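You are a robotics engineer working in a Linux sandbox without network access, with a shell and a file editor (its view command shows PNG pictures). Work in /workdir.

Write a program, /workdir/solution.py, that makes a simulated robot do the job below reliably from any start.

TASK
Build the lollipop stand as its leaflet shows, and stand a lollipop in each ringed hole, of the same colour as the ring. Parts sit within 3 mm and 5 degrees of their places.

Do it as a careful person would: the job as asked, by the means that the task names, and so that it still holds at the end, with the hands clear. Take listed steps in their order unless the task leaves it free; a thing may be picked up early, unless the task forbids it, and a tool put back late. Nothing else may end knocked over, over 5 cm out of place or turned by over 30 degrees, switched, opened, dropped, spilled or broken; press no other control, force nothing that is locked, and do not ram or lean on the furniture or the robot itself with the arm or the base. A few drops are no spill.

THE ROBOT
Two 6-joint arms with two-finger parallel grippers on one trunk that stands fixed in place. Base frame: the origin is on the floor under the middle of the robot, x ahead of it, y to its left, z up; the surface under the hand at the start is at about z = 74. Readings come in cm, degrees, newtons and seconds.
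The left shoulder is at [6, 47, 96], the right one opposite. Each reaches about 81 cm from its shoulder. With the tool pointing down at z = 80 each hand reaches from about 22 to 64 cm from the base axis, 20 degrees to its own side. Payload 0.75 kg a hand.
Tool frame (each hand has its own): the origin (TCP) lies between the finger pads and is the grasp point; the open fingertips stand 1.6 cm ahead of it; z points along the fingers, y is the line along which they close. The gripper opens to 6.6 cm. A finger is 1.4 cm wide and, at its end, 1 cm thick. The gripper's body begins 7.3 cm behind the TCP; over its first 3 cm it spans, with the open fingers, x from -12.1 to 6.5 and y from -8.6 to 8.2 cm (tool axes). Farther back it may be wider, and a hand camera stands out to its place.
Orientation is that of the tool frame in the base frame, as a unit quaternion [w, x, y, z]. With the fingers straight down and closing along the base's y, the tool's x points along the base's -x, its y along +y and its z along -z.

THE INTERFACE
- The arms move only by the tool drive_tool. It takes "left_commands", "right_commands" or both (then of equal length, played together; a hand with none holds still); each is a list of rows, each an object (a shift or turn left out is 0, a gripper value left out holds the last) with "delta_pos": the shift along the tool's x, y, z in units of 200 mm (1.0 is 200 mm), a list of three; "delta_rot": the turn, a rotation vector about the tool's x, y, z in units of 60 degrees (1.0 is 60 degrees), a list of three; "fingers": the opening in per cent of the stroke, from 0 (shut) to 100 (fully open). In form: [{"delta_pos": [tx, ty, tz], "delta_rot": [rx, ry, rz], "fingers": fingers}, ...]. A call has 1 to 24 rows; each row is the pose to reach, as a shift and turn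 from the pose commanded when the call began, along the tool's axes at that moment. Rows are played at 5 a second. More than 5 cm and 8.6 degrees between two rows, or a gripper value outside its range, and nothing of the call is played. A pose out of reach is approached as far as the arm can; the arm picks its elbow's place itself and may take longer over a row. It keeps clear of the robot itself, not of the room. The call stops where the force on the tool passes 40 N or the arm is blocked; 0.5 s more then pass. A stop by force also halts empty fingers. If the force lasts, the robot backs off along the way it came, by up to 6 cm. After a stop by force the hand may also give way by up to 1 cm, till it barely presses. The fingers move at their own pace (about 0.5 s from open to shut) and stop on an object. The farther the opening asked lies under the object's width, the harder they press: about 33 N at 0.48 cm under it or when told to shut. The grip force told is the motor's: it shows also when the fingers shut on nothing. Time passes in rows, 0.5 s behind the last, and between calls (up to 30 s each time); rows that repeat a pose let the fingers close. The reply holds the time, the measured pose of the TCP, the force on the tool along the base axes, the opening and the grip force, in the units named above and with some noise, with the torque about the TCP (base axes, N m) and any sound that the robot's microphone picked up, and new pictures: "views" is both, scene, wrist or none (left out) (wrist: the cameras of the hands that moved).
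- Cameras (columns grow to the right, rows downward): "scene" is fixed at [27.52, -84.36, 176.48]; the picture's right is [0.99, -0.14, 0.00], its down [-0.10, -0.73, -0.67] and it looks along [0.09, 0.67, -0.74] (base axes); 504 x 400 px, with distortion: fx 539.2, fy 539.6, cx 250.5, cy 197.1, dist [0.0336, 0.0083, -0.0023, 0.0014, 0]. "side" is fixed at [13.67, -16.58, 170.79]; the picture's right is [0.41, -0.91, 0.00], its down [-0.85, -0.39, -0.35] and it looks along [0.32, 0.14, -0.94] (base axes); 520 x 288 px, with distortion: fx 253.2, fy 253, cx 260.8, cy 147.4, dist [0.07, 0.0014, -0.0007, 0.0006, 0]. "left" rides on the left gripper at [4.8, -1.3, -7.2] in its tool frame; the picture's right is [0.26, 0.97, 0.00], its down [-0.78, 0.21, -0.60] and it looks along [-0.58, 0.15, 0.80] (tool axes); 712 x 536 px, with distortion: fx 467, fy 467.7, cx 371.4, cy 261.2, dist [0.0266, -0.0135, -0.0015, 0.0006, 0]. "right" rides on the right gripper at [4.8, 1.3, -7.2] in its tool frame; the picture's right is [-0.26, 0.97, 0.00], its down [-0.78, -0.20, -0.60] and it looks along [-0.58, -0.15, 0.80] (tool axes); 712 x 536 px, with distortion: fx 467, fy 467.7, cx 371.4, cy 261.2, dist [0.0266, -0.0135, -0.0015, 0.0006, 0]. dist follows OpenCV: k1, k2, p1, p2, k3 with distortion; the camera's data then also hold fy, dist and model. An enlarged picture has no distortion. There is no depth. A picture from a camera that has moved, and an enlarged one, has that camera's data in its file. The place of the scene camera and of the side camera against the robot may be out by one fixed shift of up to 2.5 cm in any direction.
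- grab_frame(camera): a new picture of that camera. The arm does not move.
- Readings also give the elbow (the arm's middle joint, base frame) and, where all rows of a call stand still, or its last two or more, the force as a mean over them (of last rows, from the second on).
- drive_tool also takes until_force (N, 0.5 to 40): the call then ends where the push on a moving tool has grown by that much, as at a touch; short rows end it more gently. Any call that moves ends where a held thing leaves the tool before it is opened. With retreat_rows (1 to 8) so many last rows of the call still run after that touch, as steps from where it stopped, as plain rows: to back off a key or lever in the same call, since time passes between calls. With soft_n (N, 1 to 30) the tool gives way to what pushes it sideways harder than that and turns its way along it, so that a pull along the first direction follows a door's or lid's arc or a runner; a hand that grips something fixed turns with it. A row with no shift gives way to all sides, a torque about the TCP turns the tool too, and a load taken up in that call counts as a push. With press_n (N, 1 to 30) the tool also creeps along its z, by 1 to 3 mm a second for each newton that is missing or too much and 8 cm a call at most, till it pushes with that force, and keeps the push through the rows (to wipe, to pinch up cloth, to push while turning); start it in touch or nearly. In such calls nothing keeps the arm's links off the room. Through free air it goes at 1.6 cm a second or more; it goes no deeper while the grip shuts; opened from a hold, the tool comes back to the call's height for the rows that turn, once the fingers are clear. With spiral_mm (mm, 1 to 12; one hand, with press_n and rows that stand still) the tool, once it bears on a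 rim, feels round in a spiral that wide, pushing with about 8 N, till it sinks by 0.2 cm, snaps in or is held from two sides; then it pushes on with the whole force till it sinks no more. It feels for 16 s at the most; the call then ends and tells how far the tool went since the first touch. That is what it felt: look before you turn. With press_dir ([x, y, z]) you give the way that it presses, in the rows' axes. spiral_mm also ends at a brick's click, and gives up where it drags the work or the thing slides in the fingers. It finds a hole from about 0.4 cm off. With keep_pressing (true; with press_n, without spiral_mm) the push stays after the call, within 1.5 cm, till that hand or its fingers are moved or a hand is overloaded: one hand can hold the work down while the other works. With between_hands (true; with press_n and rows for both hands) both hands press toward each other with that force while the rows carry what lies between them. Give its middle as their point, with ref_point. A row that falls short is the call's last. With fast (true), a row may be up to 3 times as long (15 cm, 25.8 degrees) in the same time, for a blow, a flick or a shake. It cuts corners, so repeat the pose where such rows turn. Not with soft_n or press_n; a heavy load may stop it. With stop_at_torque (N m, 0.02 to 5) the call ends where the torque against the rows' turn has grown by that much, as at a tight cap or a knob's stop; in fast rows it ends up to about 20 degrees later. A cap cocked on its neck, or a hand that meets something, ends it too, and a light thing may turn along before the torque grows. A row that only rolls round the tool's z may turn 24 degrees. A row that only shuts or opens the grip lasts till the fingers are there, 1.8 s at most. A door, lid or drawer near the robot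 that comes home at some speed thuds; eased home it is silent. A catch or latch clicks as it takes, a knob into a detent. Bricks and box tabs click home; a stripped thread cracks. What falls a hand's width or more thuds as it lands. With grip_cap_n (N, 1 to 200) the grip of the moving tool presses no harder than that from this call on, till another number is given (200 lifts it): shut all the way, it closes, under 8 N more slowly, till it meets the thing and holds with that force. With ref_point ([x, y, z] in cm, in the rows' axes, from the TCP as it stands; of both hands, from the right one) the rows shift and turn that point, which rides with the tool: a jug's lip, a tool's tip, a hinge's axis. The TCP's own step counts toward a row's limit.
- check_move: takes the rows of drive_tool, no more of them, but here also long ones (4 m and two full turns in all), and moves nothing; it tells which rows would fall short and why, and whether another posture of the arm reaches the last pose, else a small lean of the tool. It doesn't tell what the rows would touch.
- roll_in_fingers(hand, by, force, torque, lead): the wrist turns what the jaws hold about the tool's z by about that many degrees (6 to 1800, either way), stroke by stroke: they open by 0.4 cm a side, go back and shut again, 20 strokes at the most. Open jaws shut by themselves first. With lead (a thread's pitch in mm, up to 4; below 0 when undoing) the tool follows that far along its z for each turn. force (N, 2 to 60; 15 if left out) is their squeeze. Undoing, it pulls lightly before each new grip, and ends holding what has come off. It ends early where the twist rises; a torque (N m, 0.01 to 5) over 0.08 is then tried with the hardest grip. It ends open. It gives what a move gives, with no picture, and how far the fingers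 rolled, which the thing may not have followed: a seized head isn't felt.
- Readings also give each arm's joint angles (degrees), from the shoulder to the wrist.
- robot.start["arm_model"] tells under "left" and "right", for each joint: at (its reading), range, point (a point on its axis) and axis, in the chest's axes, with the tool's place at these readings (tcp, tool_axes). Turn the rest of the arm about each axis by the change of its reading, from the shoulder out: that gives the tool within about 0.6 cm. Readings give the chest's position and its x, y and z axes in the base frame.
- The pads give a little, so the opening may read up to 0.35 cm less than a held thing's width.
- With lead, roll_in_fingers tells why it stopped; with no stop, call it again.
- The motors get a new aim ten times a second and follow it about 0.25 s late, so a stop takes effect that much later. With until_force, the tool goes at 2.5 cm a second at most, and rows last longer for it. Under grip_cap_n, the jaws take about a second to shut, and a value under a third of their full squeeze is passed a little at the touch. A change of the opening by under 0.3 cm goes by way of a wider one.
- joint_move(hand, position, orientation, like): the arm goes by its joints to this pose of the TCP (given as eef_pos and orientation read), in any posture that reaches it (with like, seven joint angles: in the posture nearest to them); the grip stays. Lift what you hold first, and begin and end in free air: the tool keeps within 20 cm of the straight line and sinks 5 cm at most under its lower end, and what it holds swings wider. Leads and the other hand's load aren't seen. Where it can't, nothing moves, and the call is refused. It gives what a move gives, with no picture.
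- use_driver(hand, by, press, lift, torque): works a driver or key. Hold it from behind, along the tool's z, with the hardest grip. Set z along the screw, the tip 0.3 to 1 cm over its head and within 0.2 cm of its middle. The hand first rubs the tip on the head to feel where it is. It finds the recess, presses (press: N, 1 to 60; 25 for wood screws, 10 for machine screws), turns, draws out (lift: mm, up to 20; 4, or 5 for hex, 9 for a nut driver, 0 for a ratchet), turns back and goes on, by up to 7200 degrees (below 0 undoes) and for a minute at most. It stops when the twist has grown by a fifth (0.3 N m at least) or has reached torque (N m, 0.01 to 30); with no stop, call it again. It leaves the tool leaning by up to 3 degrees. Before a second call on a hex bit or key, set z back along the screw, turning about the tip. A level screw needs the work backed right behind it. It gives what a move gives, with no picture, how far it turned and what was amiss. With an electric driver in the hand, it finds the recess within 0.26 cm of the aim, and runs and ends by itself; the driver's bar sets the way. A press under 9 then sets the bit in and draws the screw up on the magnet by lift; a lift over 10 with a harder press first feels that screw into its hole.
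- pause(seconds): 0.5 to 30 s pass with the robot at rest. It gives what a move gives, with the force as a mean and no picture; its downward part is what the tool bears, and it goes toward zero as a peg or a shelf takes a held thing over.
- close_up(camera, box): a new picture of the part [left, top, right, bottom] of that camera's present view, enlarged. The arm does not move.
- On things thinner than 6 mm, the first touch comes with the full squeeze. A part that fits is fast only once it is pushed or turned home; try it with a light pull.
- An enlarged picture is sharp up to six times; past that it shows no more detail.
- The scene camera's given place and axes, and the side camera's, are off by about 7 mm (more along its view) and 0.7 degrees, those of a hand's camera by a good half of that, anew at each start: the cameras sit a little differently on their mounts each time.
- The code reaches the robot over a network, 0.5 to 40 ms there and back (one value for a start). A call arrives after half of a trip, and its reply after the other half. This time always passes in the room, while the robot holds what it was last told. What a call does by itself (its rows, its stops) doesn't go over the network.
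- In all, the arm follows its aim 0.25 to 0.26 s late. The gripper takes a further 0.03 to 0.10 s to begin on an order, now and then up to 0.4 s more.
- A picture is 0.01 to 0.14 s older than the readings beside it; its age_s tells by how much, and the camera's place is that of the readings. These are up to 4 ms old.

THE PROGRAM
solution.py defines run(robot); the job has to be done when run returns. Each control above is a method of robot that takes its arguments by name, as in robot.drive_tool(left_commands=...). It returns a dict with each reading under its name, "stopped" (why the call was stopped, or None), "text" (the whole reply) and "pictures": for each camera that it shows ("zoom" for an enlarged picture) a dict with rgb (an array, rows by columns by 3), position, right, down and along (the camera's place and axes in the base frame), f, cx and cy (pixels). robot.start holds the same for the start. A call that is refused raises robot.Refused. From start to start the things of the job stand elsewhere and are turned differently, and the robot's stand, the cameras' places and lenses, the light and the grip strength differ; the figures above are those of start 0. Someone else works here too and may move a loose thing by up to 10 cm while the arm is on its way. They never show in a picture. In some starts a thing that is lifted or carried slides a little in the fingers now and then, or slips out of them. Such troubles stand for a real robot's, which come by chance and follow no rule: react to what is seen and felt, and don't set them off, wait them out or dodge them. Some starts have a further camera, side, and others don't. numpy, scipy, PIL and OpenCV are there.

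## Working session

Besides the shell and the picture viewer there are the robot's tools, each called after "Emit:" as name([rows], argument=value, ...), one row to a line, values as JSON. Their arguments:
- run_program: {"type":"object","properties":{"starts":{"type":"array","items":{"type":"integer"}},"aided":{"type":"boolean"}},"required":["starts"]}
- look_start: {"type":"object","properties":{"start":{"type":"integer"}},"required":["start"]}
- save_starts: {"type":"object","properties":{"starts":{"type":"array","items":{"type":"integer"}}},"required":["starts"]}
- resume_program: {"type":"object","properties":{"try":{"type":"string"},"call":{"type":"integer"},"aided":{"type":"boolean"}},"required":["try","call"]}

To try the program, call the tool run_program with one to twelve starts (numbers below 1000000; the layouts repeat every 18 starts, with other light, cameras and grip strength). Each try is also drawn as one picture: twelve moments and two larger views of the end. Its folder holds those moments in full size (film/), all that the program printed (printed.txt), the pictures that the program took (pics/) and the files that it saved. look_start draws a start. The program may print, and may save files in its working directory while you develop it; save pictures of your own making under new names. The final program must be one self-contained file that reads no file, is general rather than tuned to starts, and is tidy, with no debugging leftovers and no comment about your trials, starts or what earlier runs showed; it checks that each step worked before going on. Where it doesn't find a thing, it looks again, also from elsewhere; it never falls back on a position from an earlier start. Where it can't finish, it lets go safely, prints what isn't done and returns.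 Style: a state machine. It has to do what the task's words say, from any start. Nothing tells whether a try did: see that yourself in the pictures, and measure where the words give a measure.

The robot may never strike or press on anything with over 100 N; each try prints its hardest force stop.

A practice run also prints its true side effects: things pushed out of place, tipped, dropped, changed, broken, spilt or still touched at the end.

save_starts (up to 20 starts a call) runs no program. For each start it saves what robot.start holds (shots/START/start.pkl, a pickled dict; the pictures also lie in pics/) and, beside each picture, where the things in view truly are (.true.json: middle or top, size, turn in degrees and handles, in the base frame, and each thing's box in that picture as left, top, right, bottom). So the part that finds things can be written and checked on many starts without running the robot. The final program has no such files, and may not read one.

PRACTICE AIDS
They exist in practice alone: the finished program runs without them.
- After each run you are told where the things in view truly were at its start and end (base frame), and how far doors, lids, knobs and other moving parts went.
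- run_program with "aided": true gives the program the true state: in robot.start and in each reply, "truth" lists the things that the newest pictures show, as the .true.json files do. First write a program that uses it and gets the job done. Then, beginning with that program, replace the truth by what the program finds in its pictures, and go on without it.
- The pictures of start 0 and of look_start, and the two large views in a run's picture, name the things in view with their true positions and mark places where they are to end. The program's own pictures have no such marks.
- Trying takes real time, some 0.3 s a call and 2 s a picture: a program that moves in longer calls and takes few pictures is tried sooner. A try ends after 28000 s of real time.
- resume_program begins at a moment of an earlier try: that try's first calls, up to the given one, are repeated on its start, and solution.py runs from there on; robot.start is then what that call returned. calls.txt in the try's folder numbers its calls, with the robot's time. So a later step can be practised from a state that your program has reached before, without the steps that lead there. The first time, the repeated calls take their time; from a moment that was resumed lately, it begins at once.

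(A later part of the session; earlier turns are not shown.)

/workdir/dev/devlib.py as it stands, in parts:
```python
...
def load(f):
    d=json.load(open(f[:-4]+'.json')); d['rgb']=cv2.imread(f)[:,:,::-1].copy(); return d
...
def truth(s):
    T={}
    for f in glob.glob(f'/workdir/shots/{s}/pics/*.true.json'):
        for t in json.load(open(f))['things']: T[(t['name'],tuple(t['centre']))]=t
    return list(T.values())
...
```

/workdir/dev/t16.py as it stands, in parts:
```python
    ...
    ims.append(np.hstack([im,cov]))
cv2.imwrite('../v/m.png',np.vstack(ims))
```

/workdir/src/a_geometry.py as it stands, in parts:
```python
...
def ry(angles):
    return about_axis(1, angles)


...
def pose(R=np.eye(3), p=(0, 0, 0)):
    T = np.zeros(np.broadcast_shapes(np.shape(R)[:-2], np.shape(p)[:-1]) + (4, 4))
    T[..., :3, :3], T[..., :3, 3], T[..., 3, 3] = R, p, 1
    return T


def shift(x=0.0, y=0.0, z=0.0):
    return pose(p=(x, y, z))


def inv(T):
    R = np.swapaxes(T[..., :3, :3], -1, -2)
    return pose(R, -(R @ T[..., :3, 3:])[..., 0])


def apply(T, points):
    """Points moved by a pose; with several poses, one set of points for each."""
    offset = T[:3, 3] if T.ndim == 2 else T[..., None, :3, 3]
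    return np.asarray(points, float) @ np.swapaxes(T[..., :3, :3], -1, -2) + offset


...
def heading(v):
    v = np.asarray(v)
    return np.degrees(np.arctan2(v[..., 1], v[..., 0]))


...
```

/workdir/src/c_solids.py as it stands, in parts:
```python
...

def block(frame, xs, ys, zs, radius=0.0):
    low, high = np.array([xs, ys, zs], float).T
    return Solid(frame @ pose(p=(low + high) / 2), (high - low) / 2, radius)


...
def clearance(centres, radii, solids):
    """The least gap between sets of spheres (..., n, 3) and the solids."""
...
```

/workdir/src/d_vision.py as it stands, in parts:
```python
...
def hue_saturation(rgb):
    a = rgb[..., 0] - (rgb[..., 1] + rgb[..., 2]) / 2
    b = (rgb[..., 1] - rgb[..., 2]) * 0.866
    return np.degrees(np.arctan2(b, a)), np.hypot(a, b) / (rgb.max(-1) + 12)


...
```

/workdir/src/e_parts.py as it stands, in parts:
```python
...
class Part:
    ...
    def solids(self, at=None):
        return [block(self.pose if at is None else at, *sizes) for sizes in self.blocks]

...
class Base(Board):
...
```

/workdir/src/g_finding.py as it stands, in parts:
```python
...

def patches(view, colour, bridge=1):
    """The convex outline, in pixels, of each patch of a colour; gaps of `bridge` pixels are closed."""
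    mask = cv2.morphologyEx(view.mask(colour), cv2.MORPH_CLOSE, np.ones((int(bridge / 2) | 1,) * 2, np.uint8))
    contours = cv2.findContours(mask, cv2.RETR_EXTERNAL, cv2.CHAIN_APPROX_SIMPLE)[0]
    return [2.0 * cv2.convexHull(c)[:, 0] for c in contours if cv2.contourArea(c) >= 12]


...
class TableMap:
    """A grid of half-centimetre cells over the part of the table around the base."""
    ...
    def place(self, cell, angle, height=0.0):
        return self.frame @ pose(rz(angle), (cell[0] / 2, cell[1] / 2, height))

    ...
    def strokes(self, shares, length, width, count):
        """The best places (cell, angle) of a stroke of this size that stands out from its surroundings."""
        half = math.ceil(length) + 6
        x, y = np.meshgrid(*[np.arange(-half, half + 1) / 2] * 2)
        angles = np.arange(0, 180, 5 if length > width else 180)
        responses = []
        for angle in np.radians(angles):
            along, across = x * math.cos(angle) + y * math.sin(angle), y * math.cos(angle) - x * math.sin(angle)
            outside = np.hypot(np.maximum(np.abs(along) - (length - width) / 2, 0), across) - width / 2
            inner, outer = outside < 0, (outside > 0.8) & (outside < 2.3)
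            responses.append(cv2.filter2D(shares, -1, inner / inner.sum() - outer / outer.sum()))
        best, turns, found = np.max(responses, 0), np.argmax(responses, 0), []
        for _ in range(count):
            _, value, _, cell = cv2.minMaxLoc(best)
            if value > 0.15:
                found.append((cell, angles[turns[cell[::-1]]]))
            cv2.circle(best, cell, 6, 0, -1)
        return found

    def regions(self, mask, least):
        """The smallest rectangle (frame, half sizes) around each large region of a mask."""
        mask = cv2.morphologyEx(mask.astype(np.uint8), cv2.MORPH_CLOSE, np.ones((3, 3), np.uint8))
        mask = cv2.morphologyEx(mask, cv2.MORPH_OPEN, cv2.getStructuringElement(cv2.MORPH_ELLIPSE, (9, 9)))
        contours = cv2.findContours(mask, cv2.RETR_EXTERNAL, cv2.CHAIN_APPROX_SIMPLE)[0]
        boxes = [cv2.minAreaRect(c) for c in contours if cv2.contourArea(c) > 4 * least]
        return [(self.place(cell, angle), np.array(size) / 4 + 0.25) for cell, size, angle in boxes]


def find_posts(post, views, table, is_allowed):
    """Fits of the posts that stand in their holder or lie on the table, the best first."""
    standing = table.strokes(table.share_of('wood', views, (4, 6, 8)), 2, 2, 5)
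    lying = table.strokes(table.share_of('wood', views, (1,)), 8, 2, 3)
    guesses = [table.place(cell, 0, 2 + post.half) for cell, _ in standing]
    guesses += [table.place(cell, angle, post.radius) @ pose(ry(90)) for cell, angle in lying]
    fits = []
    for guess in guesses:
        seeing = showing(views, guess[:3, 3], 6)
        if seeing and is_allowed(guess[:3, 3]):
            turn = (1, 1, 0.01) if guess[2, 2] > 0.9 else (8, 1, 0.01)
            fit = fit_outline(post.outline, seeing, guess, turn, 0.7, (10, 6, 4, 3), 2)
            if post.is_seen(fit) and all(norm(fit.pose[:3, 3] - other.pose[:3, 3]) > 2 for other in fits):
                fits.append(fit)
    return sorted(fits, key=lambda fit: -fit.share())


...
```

```bash
cd /workdir && cat dev/mont.py; ls runs; ls runs/011_start4 runs/011_start4/film | head -40; python3 - <<'E'
import sys; sys.path.insert(0,'dev')
from devlib import *
for t in truth(4): print({k:v for k,v in t.items() if k not in('box',)})
E
```

```text
import sys, cv2, numpy as np
def mont(fs, out, cols=3, w=520):
    ims=[]
    for f in fs:
        im=cv2.imread(f) if isinstance(f,str) else f
        h=int(w*0.76)
        s=min(w/im.shape[1],h/im.shape[0])
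        im=cv2.resize(im,None,fx=s,fy=s,interpolation=cv2.INTER_AREA if s<1 else cv2.INTER_CUBIC)
        c=np.zeros((h,w,3),np.uint8); c[:im.shape[0],:im.shape[1]]=im[:h,:w]
        if isinstance(f,str): cv2.putText(c,f.split('/')[-1][:-4],(4,16),0,0.55,(0,255,255),1)
        ims.append(c)
    while len(ims)%cols: ims.append(np.zeros_like(ims[0]))
    cv2.imwrite(out,np.vstack([np.hstack(ims[i:i+cols]) for i in range(0,len(ims),cols)]))
if __name__=='__main__':
    mont(sys.argv[3:], '/workdir/v/m.png', int(sys.argv[1]), int(sys.argv[2]))
002_start3
003_start2
004_start0
005_start0
005_start3
006_start3
007_start2
008_start3
009_start3
010_start0
010_start10
011_start1
011_start13
011_start17
011_start2
011_start3
011_start4
011_start6
011_start7
runs/011_start4:
calls.txt
film
film.png
log.pkl
pics
printed.txt
solution.py
views.pkl

runs/011_start4/film:
00_0s.png
01_7s.png
02_21s.png
03_30s.png
04_36s.png
05_46s.png
06_55s.png
07_69s.png
08_75s.png
09_82s.png
10_92s.png
11_92s.png
{'name': 'stand post', 'centre': [36.5, -21.8, 79.5], 'size': [2.0, 2.0, 10.0], 'yaw': -114.0, 'tilt': 0, 'foot_top_z': [74.5, 84.5]}
{'name': 'stand post', 'centre': [33.6, -28.2, 79.5], 'size': [2.0, 2.0, 10.0], 'yaw': -114.0, 'tilt': 0, 'foot_top_z': [74.5, 84.5]}
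{'name': 'stand shelf', 'centre': [28.8, -5.0, 74.9], 'size': [20.4, 4.8, 1.8], 'yaw': -99.0, 'tilt': 0, 'foot_top_z': [74.0, 75.8]}
{'name': 'lollipop sign', 'centre': [43.5, -28.8, 80.7], 'size': [14.0, 0.3, 12.3], 'yaw': -114.0, 'tilt': 2, 'foot_top_z': [74.6, 86.9]}
{'name': 'purple lollipop', 'centre': [56.8, 26.5, 74.9], 'size': [2.7, 2.6, 8.8], 'yaw': 39.0, 'tilt': 81, 'foot_top_z': [72.9, 76.8]}
{'name': 'blue lollipop', 'centre': [34.9, 27.2, 74.9], 'size': [2.7, 2.6, 8.8], 'yaw': -75.0, 'tilt': 81, 'foot_top_z': [72.9, 76.8]}
{'name': 'pink lollipop', 'centre': [44.2, 10.7, 76.0], 'size': [2.7, 2.6, 8.8], 'yaw': 150.0, 'tilt': 65, 'foot_top_z': [72.5, 79.6]}
{'name': 'red lollipop', 'centre': [48.9, 27.3, 74.9], 'size': [2.7, 2.6, 8.8], 'yaw': -122.0, 'tilt': 81, 'foot_top_z': [72.9, 76.8]}
{'name': 'yellow lollipop', 'centre': [32.0, 21.4, 78.8], 'size': [2.7, 2.6, 8.8], 'yaw': -99.0, 'tilt': 4, 'foot_top_z': [74.3, 83.3]}
{'name': 'green lollipop', 'centre': [53.4, -12.6, 74.9], 'size': [2.7, 2.6, 8.8], 'yaw': 30.0, 'tilt': 81, 'foot_top_z': [72.9, 76.8]}
{'name': 'orange lollipop', 'centre': [54.5, 8.9, 74.9], 'size': [2.7, 2.6, 8.8], 'yaw': -40.0, 'tilt': 81, 'foot_top_z': [72.9, 76.8]}
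{'name': 'stand base', 'centre': [41.8, -3.5, 75.3], 'size': [22.0, 12.0, 2.6], 'yaw': -90.0, 'tilt': 0, 'foot_top_z': [74.0, 76.6]}
{'name': 'brown lollipop', 'centre': [38.4, 14.7, 78.8], 'size': [2.7, 2.6, 8.8], 'yaw': -129.0, 'tilt': 2, 'foot_top_z': [74.3, 83.3]}
{'name': 'parts holder', 'centre': [39.2, -26.8, 75.0], 'size': [15.0, 14.0, 2.0], 'yaw': -114.0, 'tilt': 0, 'foot_top_z': [74.0, 76.0]}
{'name': 'lollipop holder', 'centre': [41.8, 18.0, 75.0], 'size': [11.2, 24.0, 2.0], 'yaw': -90.0, 'tilt': 0, 'foot_top_z': [74.0, 76.0]}
{'name': 'folded orange t-shirt', 'centre': [42.0, 44.5, 77.1], 'size': [18.9, 22.9, 2.1], 'yaw': -89.0, 'tilt': 0, 'foot_top_z': [75.8, 78.3]}
```

View /workdir/start0/pics/000_scene.png

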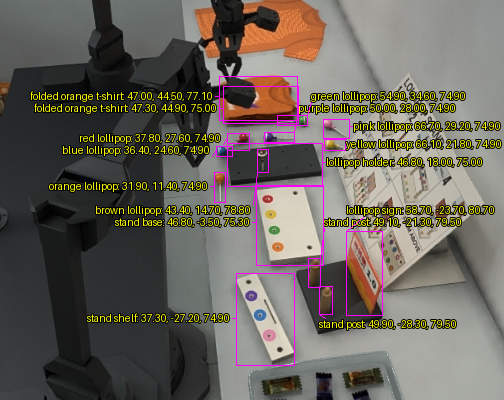

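```bash
cd /workdir/dev && cat > t20.py <<'E'
from devlib import *
ims=[]
for f in sorted(glob.glob('map_*.pkl')):
    P,B=pickle.load(open(f,'rb'))
    im=np.nan_to_num(P,nan=0).clip(0,255).astype(np.uint8)[::-1,::-1,::-1].transpose(1,0,2)
    im=cv2.resize(im.copy(),None,fx=2.4,fy=2.4,interpolation=cv2.INTER_LINEAR)
    cv2.putText(im,f[8:-4],(4,16),0,0.55,(0,255,255),1); ims.append(im)
    lv=P.mean(-1); print(f,np.nanpercentile(lv,[5,15,30,50,70,90,98]))
ims=ims[:9]
cv2.imwrite('../v/m.png',np.vstack([np.hstack(ims[i:i+3]) for i in range(0,9,3)]))
E
rm -f ../v/m.png; python3 t20.py
```

```text
map_010_start0.pkl [ 57.35  92.07 139.37 158.6  176.43 196.1  216.29]
map_010_start10.pkl [ 51.43  76.85 128.15 146.88 156.17 182.73 192.12]
map_011_start1.pkl [ 45.04  73.26 117.63 137.74 153.29 172.41 188.48]
map_011_start13.pkl [ 56.69  98.03 146.57 169.1  188.83 203.14 223.99]
map_011_start17.pkl [ 46.09  75.11 117.   146.23 156.76 175.97 189.9 ]
map_011_start2.pkl [ 53.39  79.03 125.29 145.68 159.7  183.52 199.52]
map_011_start3.pkl [ 49.    77.74 118.95 140.36 156.59 172.76 192.48]
map_011_start4.pkl [ 53.09  83.73 131.85 153.83 170.69 187.27 209.04]
map_011_start6.pkl [ 56.    87.22 136.22 157.73 179.8  198.72 214.78]
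map_011_start7.pkl [ 50.7   83.4  123.82 148.46 161.25 180.61 199.82]
```

View /workdir/v/m.png

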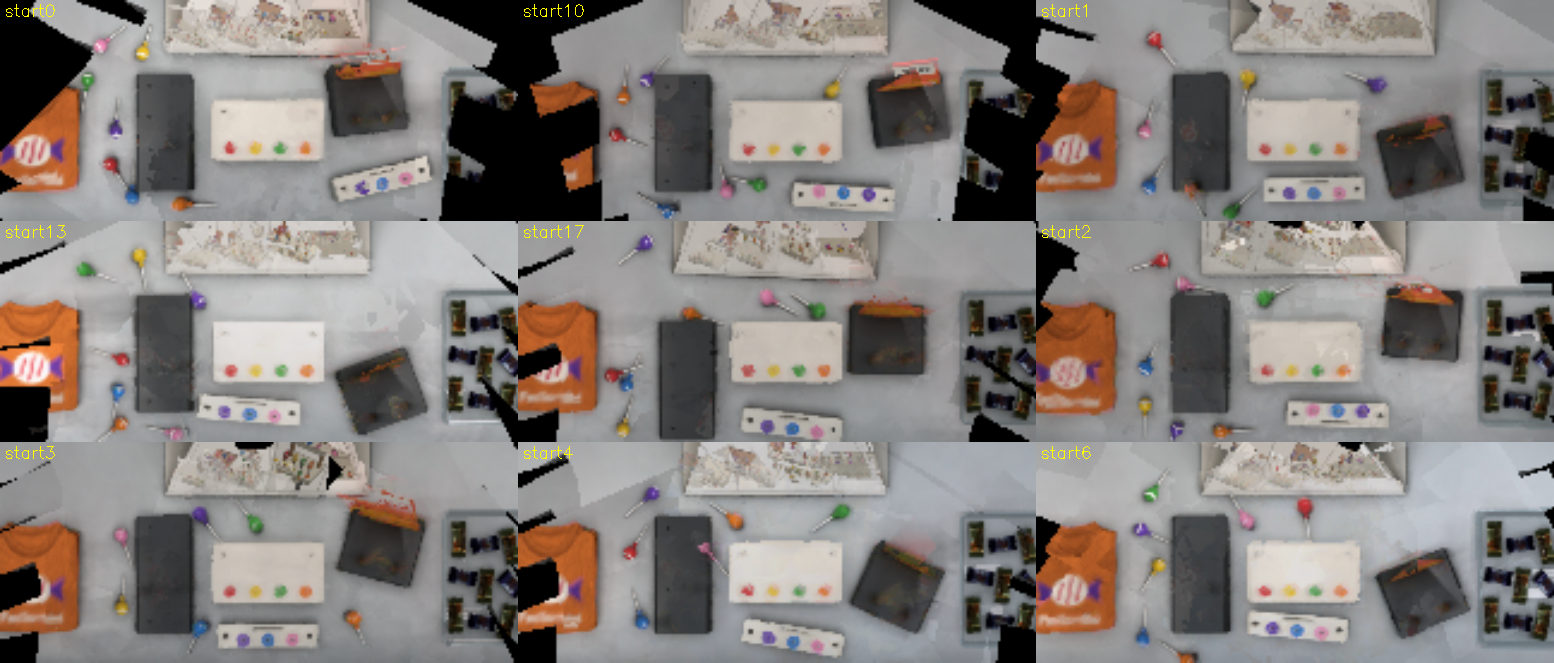

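```bash
cd /workdir && python3 - <<'E'
import re
p='src/c_solids.py'; s=open(p).read()
s=s.replace('''def block(frame, xs''','''class Relief:
    """The marked half-centimetre cells of a level grid, raised to a height and leaning toward its x by a slope."""

    def __init__(self, frame, mask, height, slope=0.0):
        self.frame, self.height, self.slope = frame, height, slope
        self.gaps = np.clip(cv2.distanceTransform(np.uint8(~mask), cv2.DIST_L2, 5) / 2 - 0.25, 0, 50)

    def distance(self, points):
        x, y, z = np.moveaxis(apply(inv(self.frame), points), -1, 0)
        x = x - self.slope * np.minimum(z, self.height)
        row, column = (np.clip(np.rint(2 * v), 0, n - 1).astype(int) for v, n in zip((y, x), self.gaps.shape))
        return np.hypot(self.gaps[row, column] / math.hypot(1, self.slope), np.maximum(z - self.height, 0))


def block(frame, xs''')
open(p,'w').write(s)
p='src/g_finding.py'; s=open(p).read()
a=s.index('    def regions(self'); b=s.index('def find_posts')
s=s[:a]+'''    def clutter(self, views, known):
        """Reliefs of what else is on the table: the dark holders, the leaflet, and all that is not plain table."""
        picture = self.picture(views, 1.0)
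        unseen = np.isnan(picture[..., 0])
        picture = np.where(unseen[..., None], np.nanmedian(picture, (0, 1)), picture)
        level = picture.mean(-1) / np.median(picture.mean(-1))
        warmth = np.log((picture[..., 0] + 10) / (picture[..., 2] + 10))
        saturation = hue_saturation(picture)[1]
        holders = smoothed((level < 0.7) & (saturation < 0.3), 2, 6)
        apart = clearance(self.points[..., None, :], 0, known) > 3
        behind = np.arange(level.shape[1]) > level.shape[1] / 2
        paper = apart & behind & (warmth - np.median(warmth) > 0.035) & (saturation < 0.3) & (level > 0.8)
        rest = (unseen | (level < 0.7) | (saturation > 0.3)) & apart & ~grown(holders, 4)
        return [Relief(self.frame, holders, 2.05), Relief(self.frame, smoothed(rest, 7, 5), 4.5),
                Relief(self.frame, grown(smoothed(paper, 2, 7), 0.5), 27, 0.45)]


def disc(diameter):
    return cv2.getStructuringElement(cv2.MORPH_ELLIPSE, (round(2 * diameter) | 1,) * 2)


def grown(mask, margin):
    return cv2.dilate(np.uint8(mask), disc(2 * margin)) > 0


def smoothed(mask, hole, speck):
    """A table mask without the holes and the specks of up to these widths."""
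    closed = cv2.morphologyEx(np.uint8(mask), cv2.MORPH_CLOSE, disc(hole))
    return cv2.morphologyEx(closed, cv2.MORPH_OPEN, disc(speck)) > 0


'''+s[b:]
open(p,'w').write(s)
E
cd dev && cat > t21.py <<'E'
from t17 import *
ims=[]
for f in sorted(glob.glob('map_*.pkl'))[:9]:
    P,B=pickle.load(open(f,'rb')); M=TableMap(B); M.picture=lambda *a:P
    base=Base('b'); base.pose=B
    R=M.clutter([],base.solids())
    im=np.nan_to_num(P,nan=0).clip(0,255).astype(np.uint8)[::-1,::-1,::-1].transpose(1,0,2)
    im=cv2.resize(im.copy(),None,fx=2,fy=2,interpolation=cv2.INTER_LINEAR)
    for r,c in zip(R,[(0,255,0),(0,0,255),(255,0,0)]):
        m=cv2.resize(np.uint8(r.gaps==0)[::-1,::-1].T.copy(),None,fx=2,fy=2,interpolation=0)
        cv2.drawContours(im,cv2.findContours(m,cv2.RETR_LIST,cv2.CHAIN_APPROX_NONE)[0],-1,c,1)
    ims.append(im)
cv2.imwrite('../v/m.png',np.vstack([np.hstack(ims[i:i+3]) for i in range(0,9,3)]))
E
rm -f ../v/m.png; python3 t21.py
```

```text
(no output)
```

View /workdir/v/m.png

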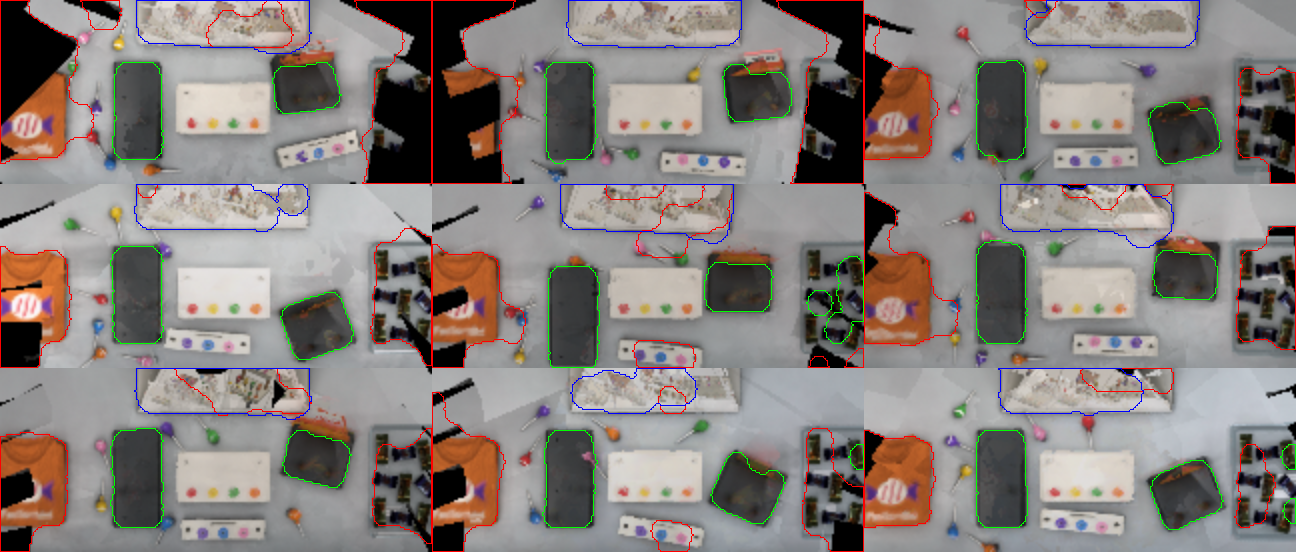

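```bash
cd /workdir && python3 - <<'E'
p='src/g_finding.py'; s=open(p).read()
a=s.index('    def clutter(self'); b=s.index('def find_posts')
s=s[:a]+'''    def clutter(self, views, known):
        """Solids for the holders, the leaflet and other bulky things, and a flat one for all that is not bare table."""
        picture = self.picture(views, 1.0)
        unseen = np.isnan(picture[..., 0])
        picture = np.where(unseen[..., None], np.nanmedian(picture, (0, 1)), picture)
        level = picture.mean(-1) / np.median(picture.mean(-1))
        saturation = hue_saturation(picture)[1]
        apart = clearance(self.points[..., None, :], 0, known) > 3
        holders = smoothed((level < 0.7) & (saturation < 0.3), 2, 6)
        bulky = smoothed(smoothed((unseen | (saturation > 0.3)) & apart, 1, 4), 9, 6)
        behind = np.arange(level.shape[1]) > 0.6 * level.shape[1]
        steps = np.clip(np.abs(np.gradient(np.log(level + 0.1), axis=1)) / 0.04, 0, 1) * behind
        feet = [self.place(cell, angle - 90) for cell, angle in self.strokes(steps, LEAFLET_WIDTH, 1, 1)]
        if feet:
            leaflet = block(feet[0] @ pose(ry(LEAFLET_LEAN)), (0, 30), np.array([-0.52, 0.52]) * LEAFLET_WIDTH, (0, 31))
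        else:
            leaflet = block(self.frame, (0.7 * level.shape[1] / 2, 100), (0, 200), (0, 27))
        marked = grown(unseen | smoothed((level < 0.7) | (saturation > 0.25), 5, 0), 1)
        return ([Relief(self.frame, holders, 2.05), Relief(self.frame, bulky, 4.5), leaflet],
                Relief(self.frame, marked & apart, 0))


def disc(diameter):
    return cv2.getStructuringElement(cv2.MORPH_ELLIPSE, (round(2 * diameter) | 1,) * 2)


def grown(mask, margin):
    return cv2.dilate(np.uint8(mask), disc(2 * margin)) > 0


def smoothed(mask, hole, speck):
    """A table mask without the holes and the specks of up to these widths."""
    closed = cv2.morphologyEx(np.uint8(mask), cv2.MORPH_CLOSE, disc(hole))
    return cv2.morphologyEx(closed, cv2.MORPH_OPEN, disc(speck)) > 0


'''+s[b:]
s=s.replace('''def patches(view''','''LEAFLET_WIDTH, LEAFLET_LEAN = 42.0, 25.0


def patches(view''',1).replace('things\n\nLEAF','things\n\nLEAF')
open(p,'w').write(s)
p='src/c_solids.py'; s=open(p).read()
a=s.index('class Relief'); b=s.index('def block(')
s=s[:a]+'''class Relief:
    """The marked half-centimetre cells of a level grid, raised to a height."""

    def __init__(self, frame, mask, height):
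        self.frame, self.height = frame, height
        self.gaps = np.clip(cv2.distanceTransform(np.uint8(~mask), cv2.DIST_L2, 5) / 2 - 0.25, 0, 50)

    def distance(self, points):
        x, y, z = np.moveaxis(apply(inv(self.frame), points), -1, 0)
        row, column = (np.clip(np.rint(2 * v), 0, n - 1).astype(int) for v, n in zip((y, x), self.gaps.shape))
        return np.hypot(self.gaps[row, column], np.maximum(z - self.height, 0))


'''+s[b:]
open(p,'w').write(s)
E
cd dev && cat > t21.py <<'E'
from t17 import *
ims=[]
for f in sorted(glob.glob('map_*.pkl')):
    P,B=pickle.load(open(f,'rb')); M=TableMap(B); M.picture=lambda *a:P
    base=Base('b'); base.pose=B; t0=time.time()
    R,mk=M.clutter([],base.solids())
    L=inv(B)@R[2].frame@shift(-15,0,-15.5); print(f,L[:3,3],heading(L[:3,1])-90,time.time()-t0)
E
python3 t21.py
```

```text
map_010_start0.pkl [20.   19.5  -2.59] -20.0 0.4329502582550049
map_010_start10.pkl [10.5  53.5  -2.57] 0.0 0.4167795181274414
map_011_start1.pkl [ 13.   -51.    -2.68] 0.0 0.41284656524658203
map_011_start13.pkl [11.   55.5  -2.66] 0.0 0.38698744773864746
map_011_start17.pkl [ 10.5  -10.5   -2.67] 0.0 0.43387293815612793
map_011_start2.pkl [11.   55.5  -2.67] 0.0 0.5157201290130615
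map_011_start3.pkl [11.   50.   -2.64] 0.0 0.4271068572998047
map_011_start4.pkl [11.   52.5  -2.73] 0.0 0.3997986316680908
map_011_start6.pkl [11.   51.5  -2.64] 0.0 0.39475536346435547
map_011_start7.pkl [ 13.   -47.    -2.69] 0.0 0.39392805099487305
```

```bash
cd /workdir/dev && cat > t22.py <<'E'
from t17 import *
for f in sorted(glob.glob('map_*.pkl')):
    P,B=pickle.load(open(f,'rb')); lv=P.mean(-1)/np.nanmedian(P.mean(-1))
    for r0 in (80,110): print(f[8:-4],np.round(100*np.nanmedian(lv[r0:r0+16,62:78],0)).astype(int),end='')
    print()
E
python3 t22.py
```

```text
start0 [107 106 106 106 102  90  60 111 116 126 128 128 124 109  92  95]start0 [116 115 111 106 103  98  88  85 122 127 129 125 115 115 116 119]
start10 [111 110 107 105 100  95  86 102 110 126 127 124 112 104 111 101]start10 [111 109 106 103 100  92  74 110 108 123 124 116 106 106 105 109]
start1 [113 112 110 107 103  97  79  93 118 124 129 129 129 127 117 115]start1 [113 113 113 109 107 103  96  81 113 116 129 125 123 120 121 126]
start13 [116 116 114 111 109 104  93  88 118 119 125 125 124 121 107  97]start13 [115 114 111 108 106 101  93  87 117 118 123 121 117 114 112 110]
start17 [101  99  97  91  80  61 113 108 122 130 127 128 130 130 128 102]start17 [106 104 101 101  96  88  54 110 105 119 121 121 112 108 111 112]
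start2 [126 125 121 118 116 111  87  90 131 131 140 142 140 129 138 123]start2 [ 94 101 100  98  97  94  80  84 109 109 116 115 114 113 106 104]
start3 [113 111 109 104 100  95  83  99 113 111 120 122 123 100  98 102]start3 [111 109 107 105 101 100  82  78 125 123 132 123 119 115 114 113]
start4 [109 111 108 107 106  99  92  65 116 111 126 127 122 120 115 110]start4 [115 115 113 111 108 102  87  72 123 115 130 131 132 122 117 116]
start6 [117 116 113 110 107 103  94  85 119 119 128 127 127 121 117  99]start6 [117 117 114 111 108 102  90  84 117 115 122 118 114 111 112 115]
start7 [ 97 101 103 102 101  94  77  69 115 112 120 121 121 120 115 107]start7 [114 113 109 107 103 100  86  79 122 123 127 125 124 119 120 118]
```

```bash
cd /workdir && python3 - <<'E'
p='src/g_finding.py'; s=open(p).read()
s=s.replace('''        steps = np.clip(np.abs(np.gradient(np.log(level + 0.1), axis=1)) / 0.04, 0, 1) * behind
        feet = [self.place(cell, angle - 90) for cell, angle in self.strokes(steps, LEAFLET_WIDTH, 1, 1)]
''','''        sides = np.minimum(np.roll(level, 4, 1), np.roll(level, -3, 1))
        shadow = np.clip((sides - level) / 0.15, 0, 1) * behind * (sides > 0.8)
        feet = [self.place(cell, angle - 90) for cell, angle in self.strokes(shadow, LEAFLET_WIDTH, 1.4, 1)]
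''')
s=s.replace("inner / inner.sum() - outer / outer.sum()))","inner / inner.sum() - outer / outer.sum(),\n                                          borderType=cv2.BORDER_CONSTANT))")
open(p,'w').write(s)
E
cd dev; python3 t21.py
```

```text
map_010_start0.pkl [16.    7.5  -2.59] 0.0 0.46217918395996094
map_010_start10.pkl [15.5   0.   -2.57] 0.0 0.5028388500213623
map_011_start1.pkl [16.   -6.   -2.68] 0.0 0.41603541374206543
map_011_start13.pkl [16.    0.   -2.66] 0.0 0.40882301330566406
map_011_start17.pkl [15.5   2.5  -2.67] 0.0 0.40691685676574707
map_011_start2.pkl [16.    3.   -2.67] 0.0 0.4283890724182129
map_011_start3.pkl [16.    0.5  -2.64] 0.0 0.4103858470916748
map_011_start4.pkl [16.   -0.   -2.73] 0.0 0.4269847869873047
map_011_start6.pkl [16.    0.   -2.64] 0.0 0.41576576232910156
map_011_start7.pkl [16.    3.   -2.69] 0.0 0.40632057189941406
```

```bash
cd /workdir && python3 - <<'E'
p='src/g_finding.py'; s=open(p).read()
a=s.index('    def clutter(self'); b=s.index('def disc(')
s=s[:a]+'''    def clutter(self, views, known):
        """Solids for the holders, the leaflet and other bulky things, and a flat one for all that is not bare table."""
        picture = self.picture(views, 1.0)
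        unseen = np.isnan(picture[..., 0])
        picture = np.where(unseen[..., None], np.nanmedian(picture, (0, 1)), picture)
        level = picture.mean(-1) / np.median(picture.mean(-1))
        dark, coloured = level < 0.7, hue_saturation(picture)[1] > 0.28
        apart = clearance(self.points[..., None, :], 0, known) > 3
        holders = Relief(self.frame, smoothed(dark & ~coloured, 2, 6), 2.05)
        bulky = Relief(self.frame, smoothed(smoothed((unseen | coloured) & apart, 1, 4), 9, 6), 4.5)
        marked = Relief(self.frame, (unseen | smoothed(dark | coloured, 5, 1)) & apart, 0)
        return [holders, bulky, self.leaflet(level, grown(unseen | coloured | smoothed(dark, 0, 2), 1.5))], marked

    def leaflet(self, level, hidden):
        """The leaning leaflet, found by the shadow line along its foot; failing that, a wall across the back."""
        first = round(0.6 * level.shape[1])
        sides = np.minimum(np.roll(level, 4, 1), np.roll(level, -3, 1))
        shadow = cv2.dilate(np.clip((sides - level) / 0.15, 0, 1), np.ones((1, 3), np.uint8))
        evidence = np.where(hidden, 0, shadow - 0.4)[:, first:-4]
        _, best, _, (column, row) = cv2.minMaxLoc(cv2.blur(evidence, (2, round(2 * LEAFLET_WIDTH))))
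        if best < 0.15:
            return block(self.place((first + 8, 0), 0), (0, 60), (-50, 150), (0, 27))
        half = LEAFLET_WIDTH / 2 + 0.5
        return block(self.place((first + column, row), 0) @ pose(ry(LEAFLET_LEAN)), (0, 30), (-half, half), (0, 31))


'''+s[b:]
open(p,'w').write(s)
E
cd dev; python3 t21.py
```

```text
map_010_start0.pkl [16.5   1.   -2.59] 0.0 0.011849164962768555
map_010_start10.pkl [16.5   0.   -2.57] 0.0 0.009972810745239258
map_011_start1.pkl [16.5  -6.   -2.68] 0.0 0.009952783584594727
map_011_start13.pkl [16.5   0.   -2.66] 0.0 0.00957345962524414
map_011_start17.pkl [16.    2.5  -2.67] 0.0 0.01008749008178711
map_011_start2.pkl [16.5   0.5  -2.67] 0.0 0.009586334228515625
map_011_start3.pkl [16.5   0.   -2.64] 0.0 0.010209321975708008
map_011_start4.pkl [16.5  -0.   -2.73] 0.0 0.009453773498535156
map_011_start6.pkl [16.5   0.5  -2.64] 0.0 0.010139942169189453
map_011_start7.pkl [16.5   0.   -2.69] 0.0 0.010213851928710938
```

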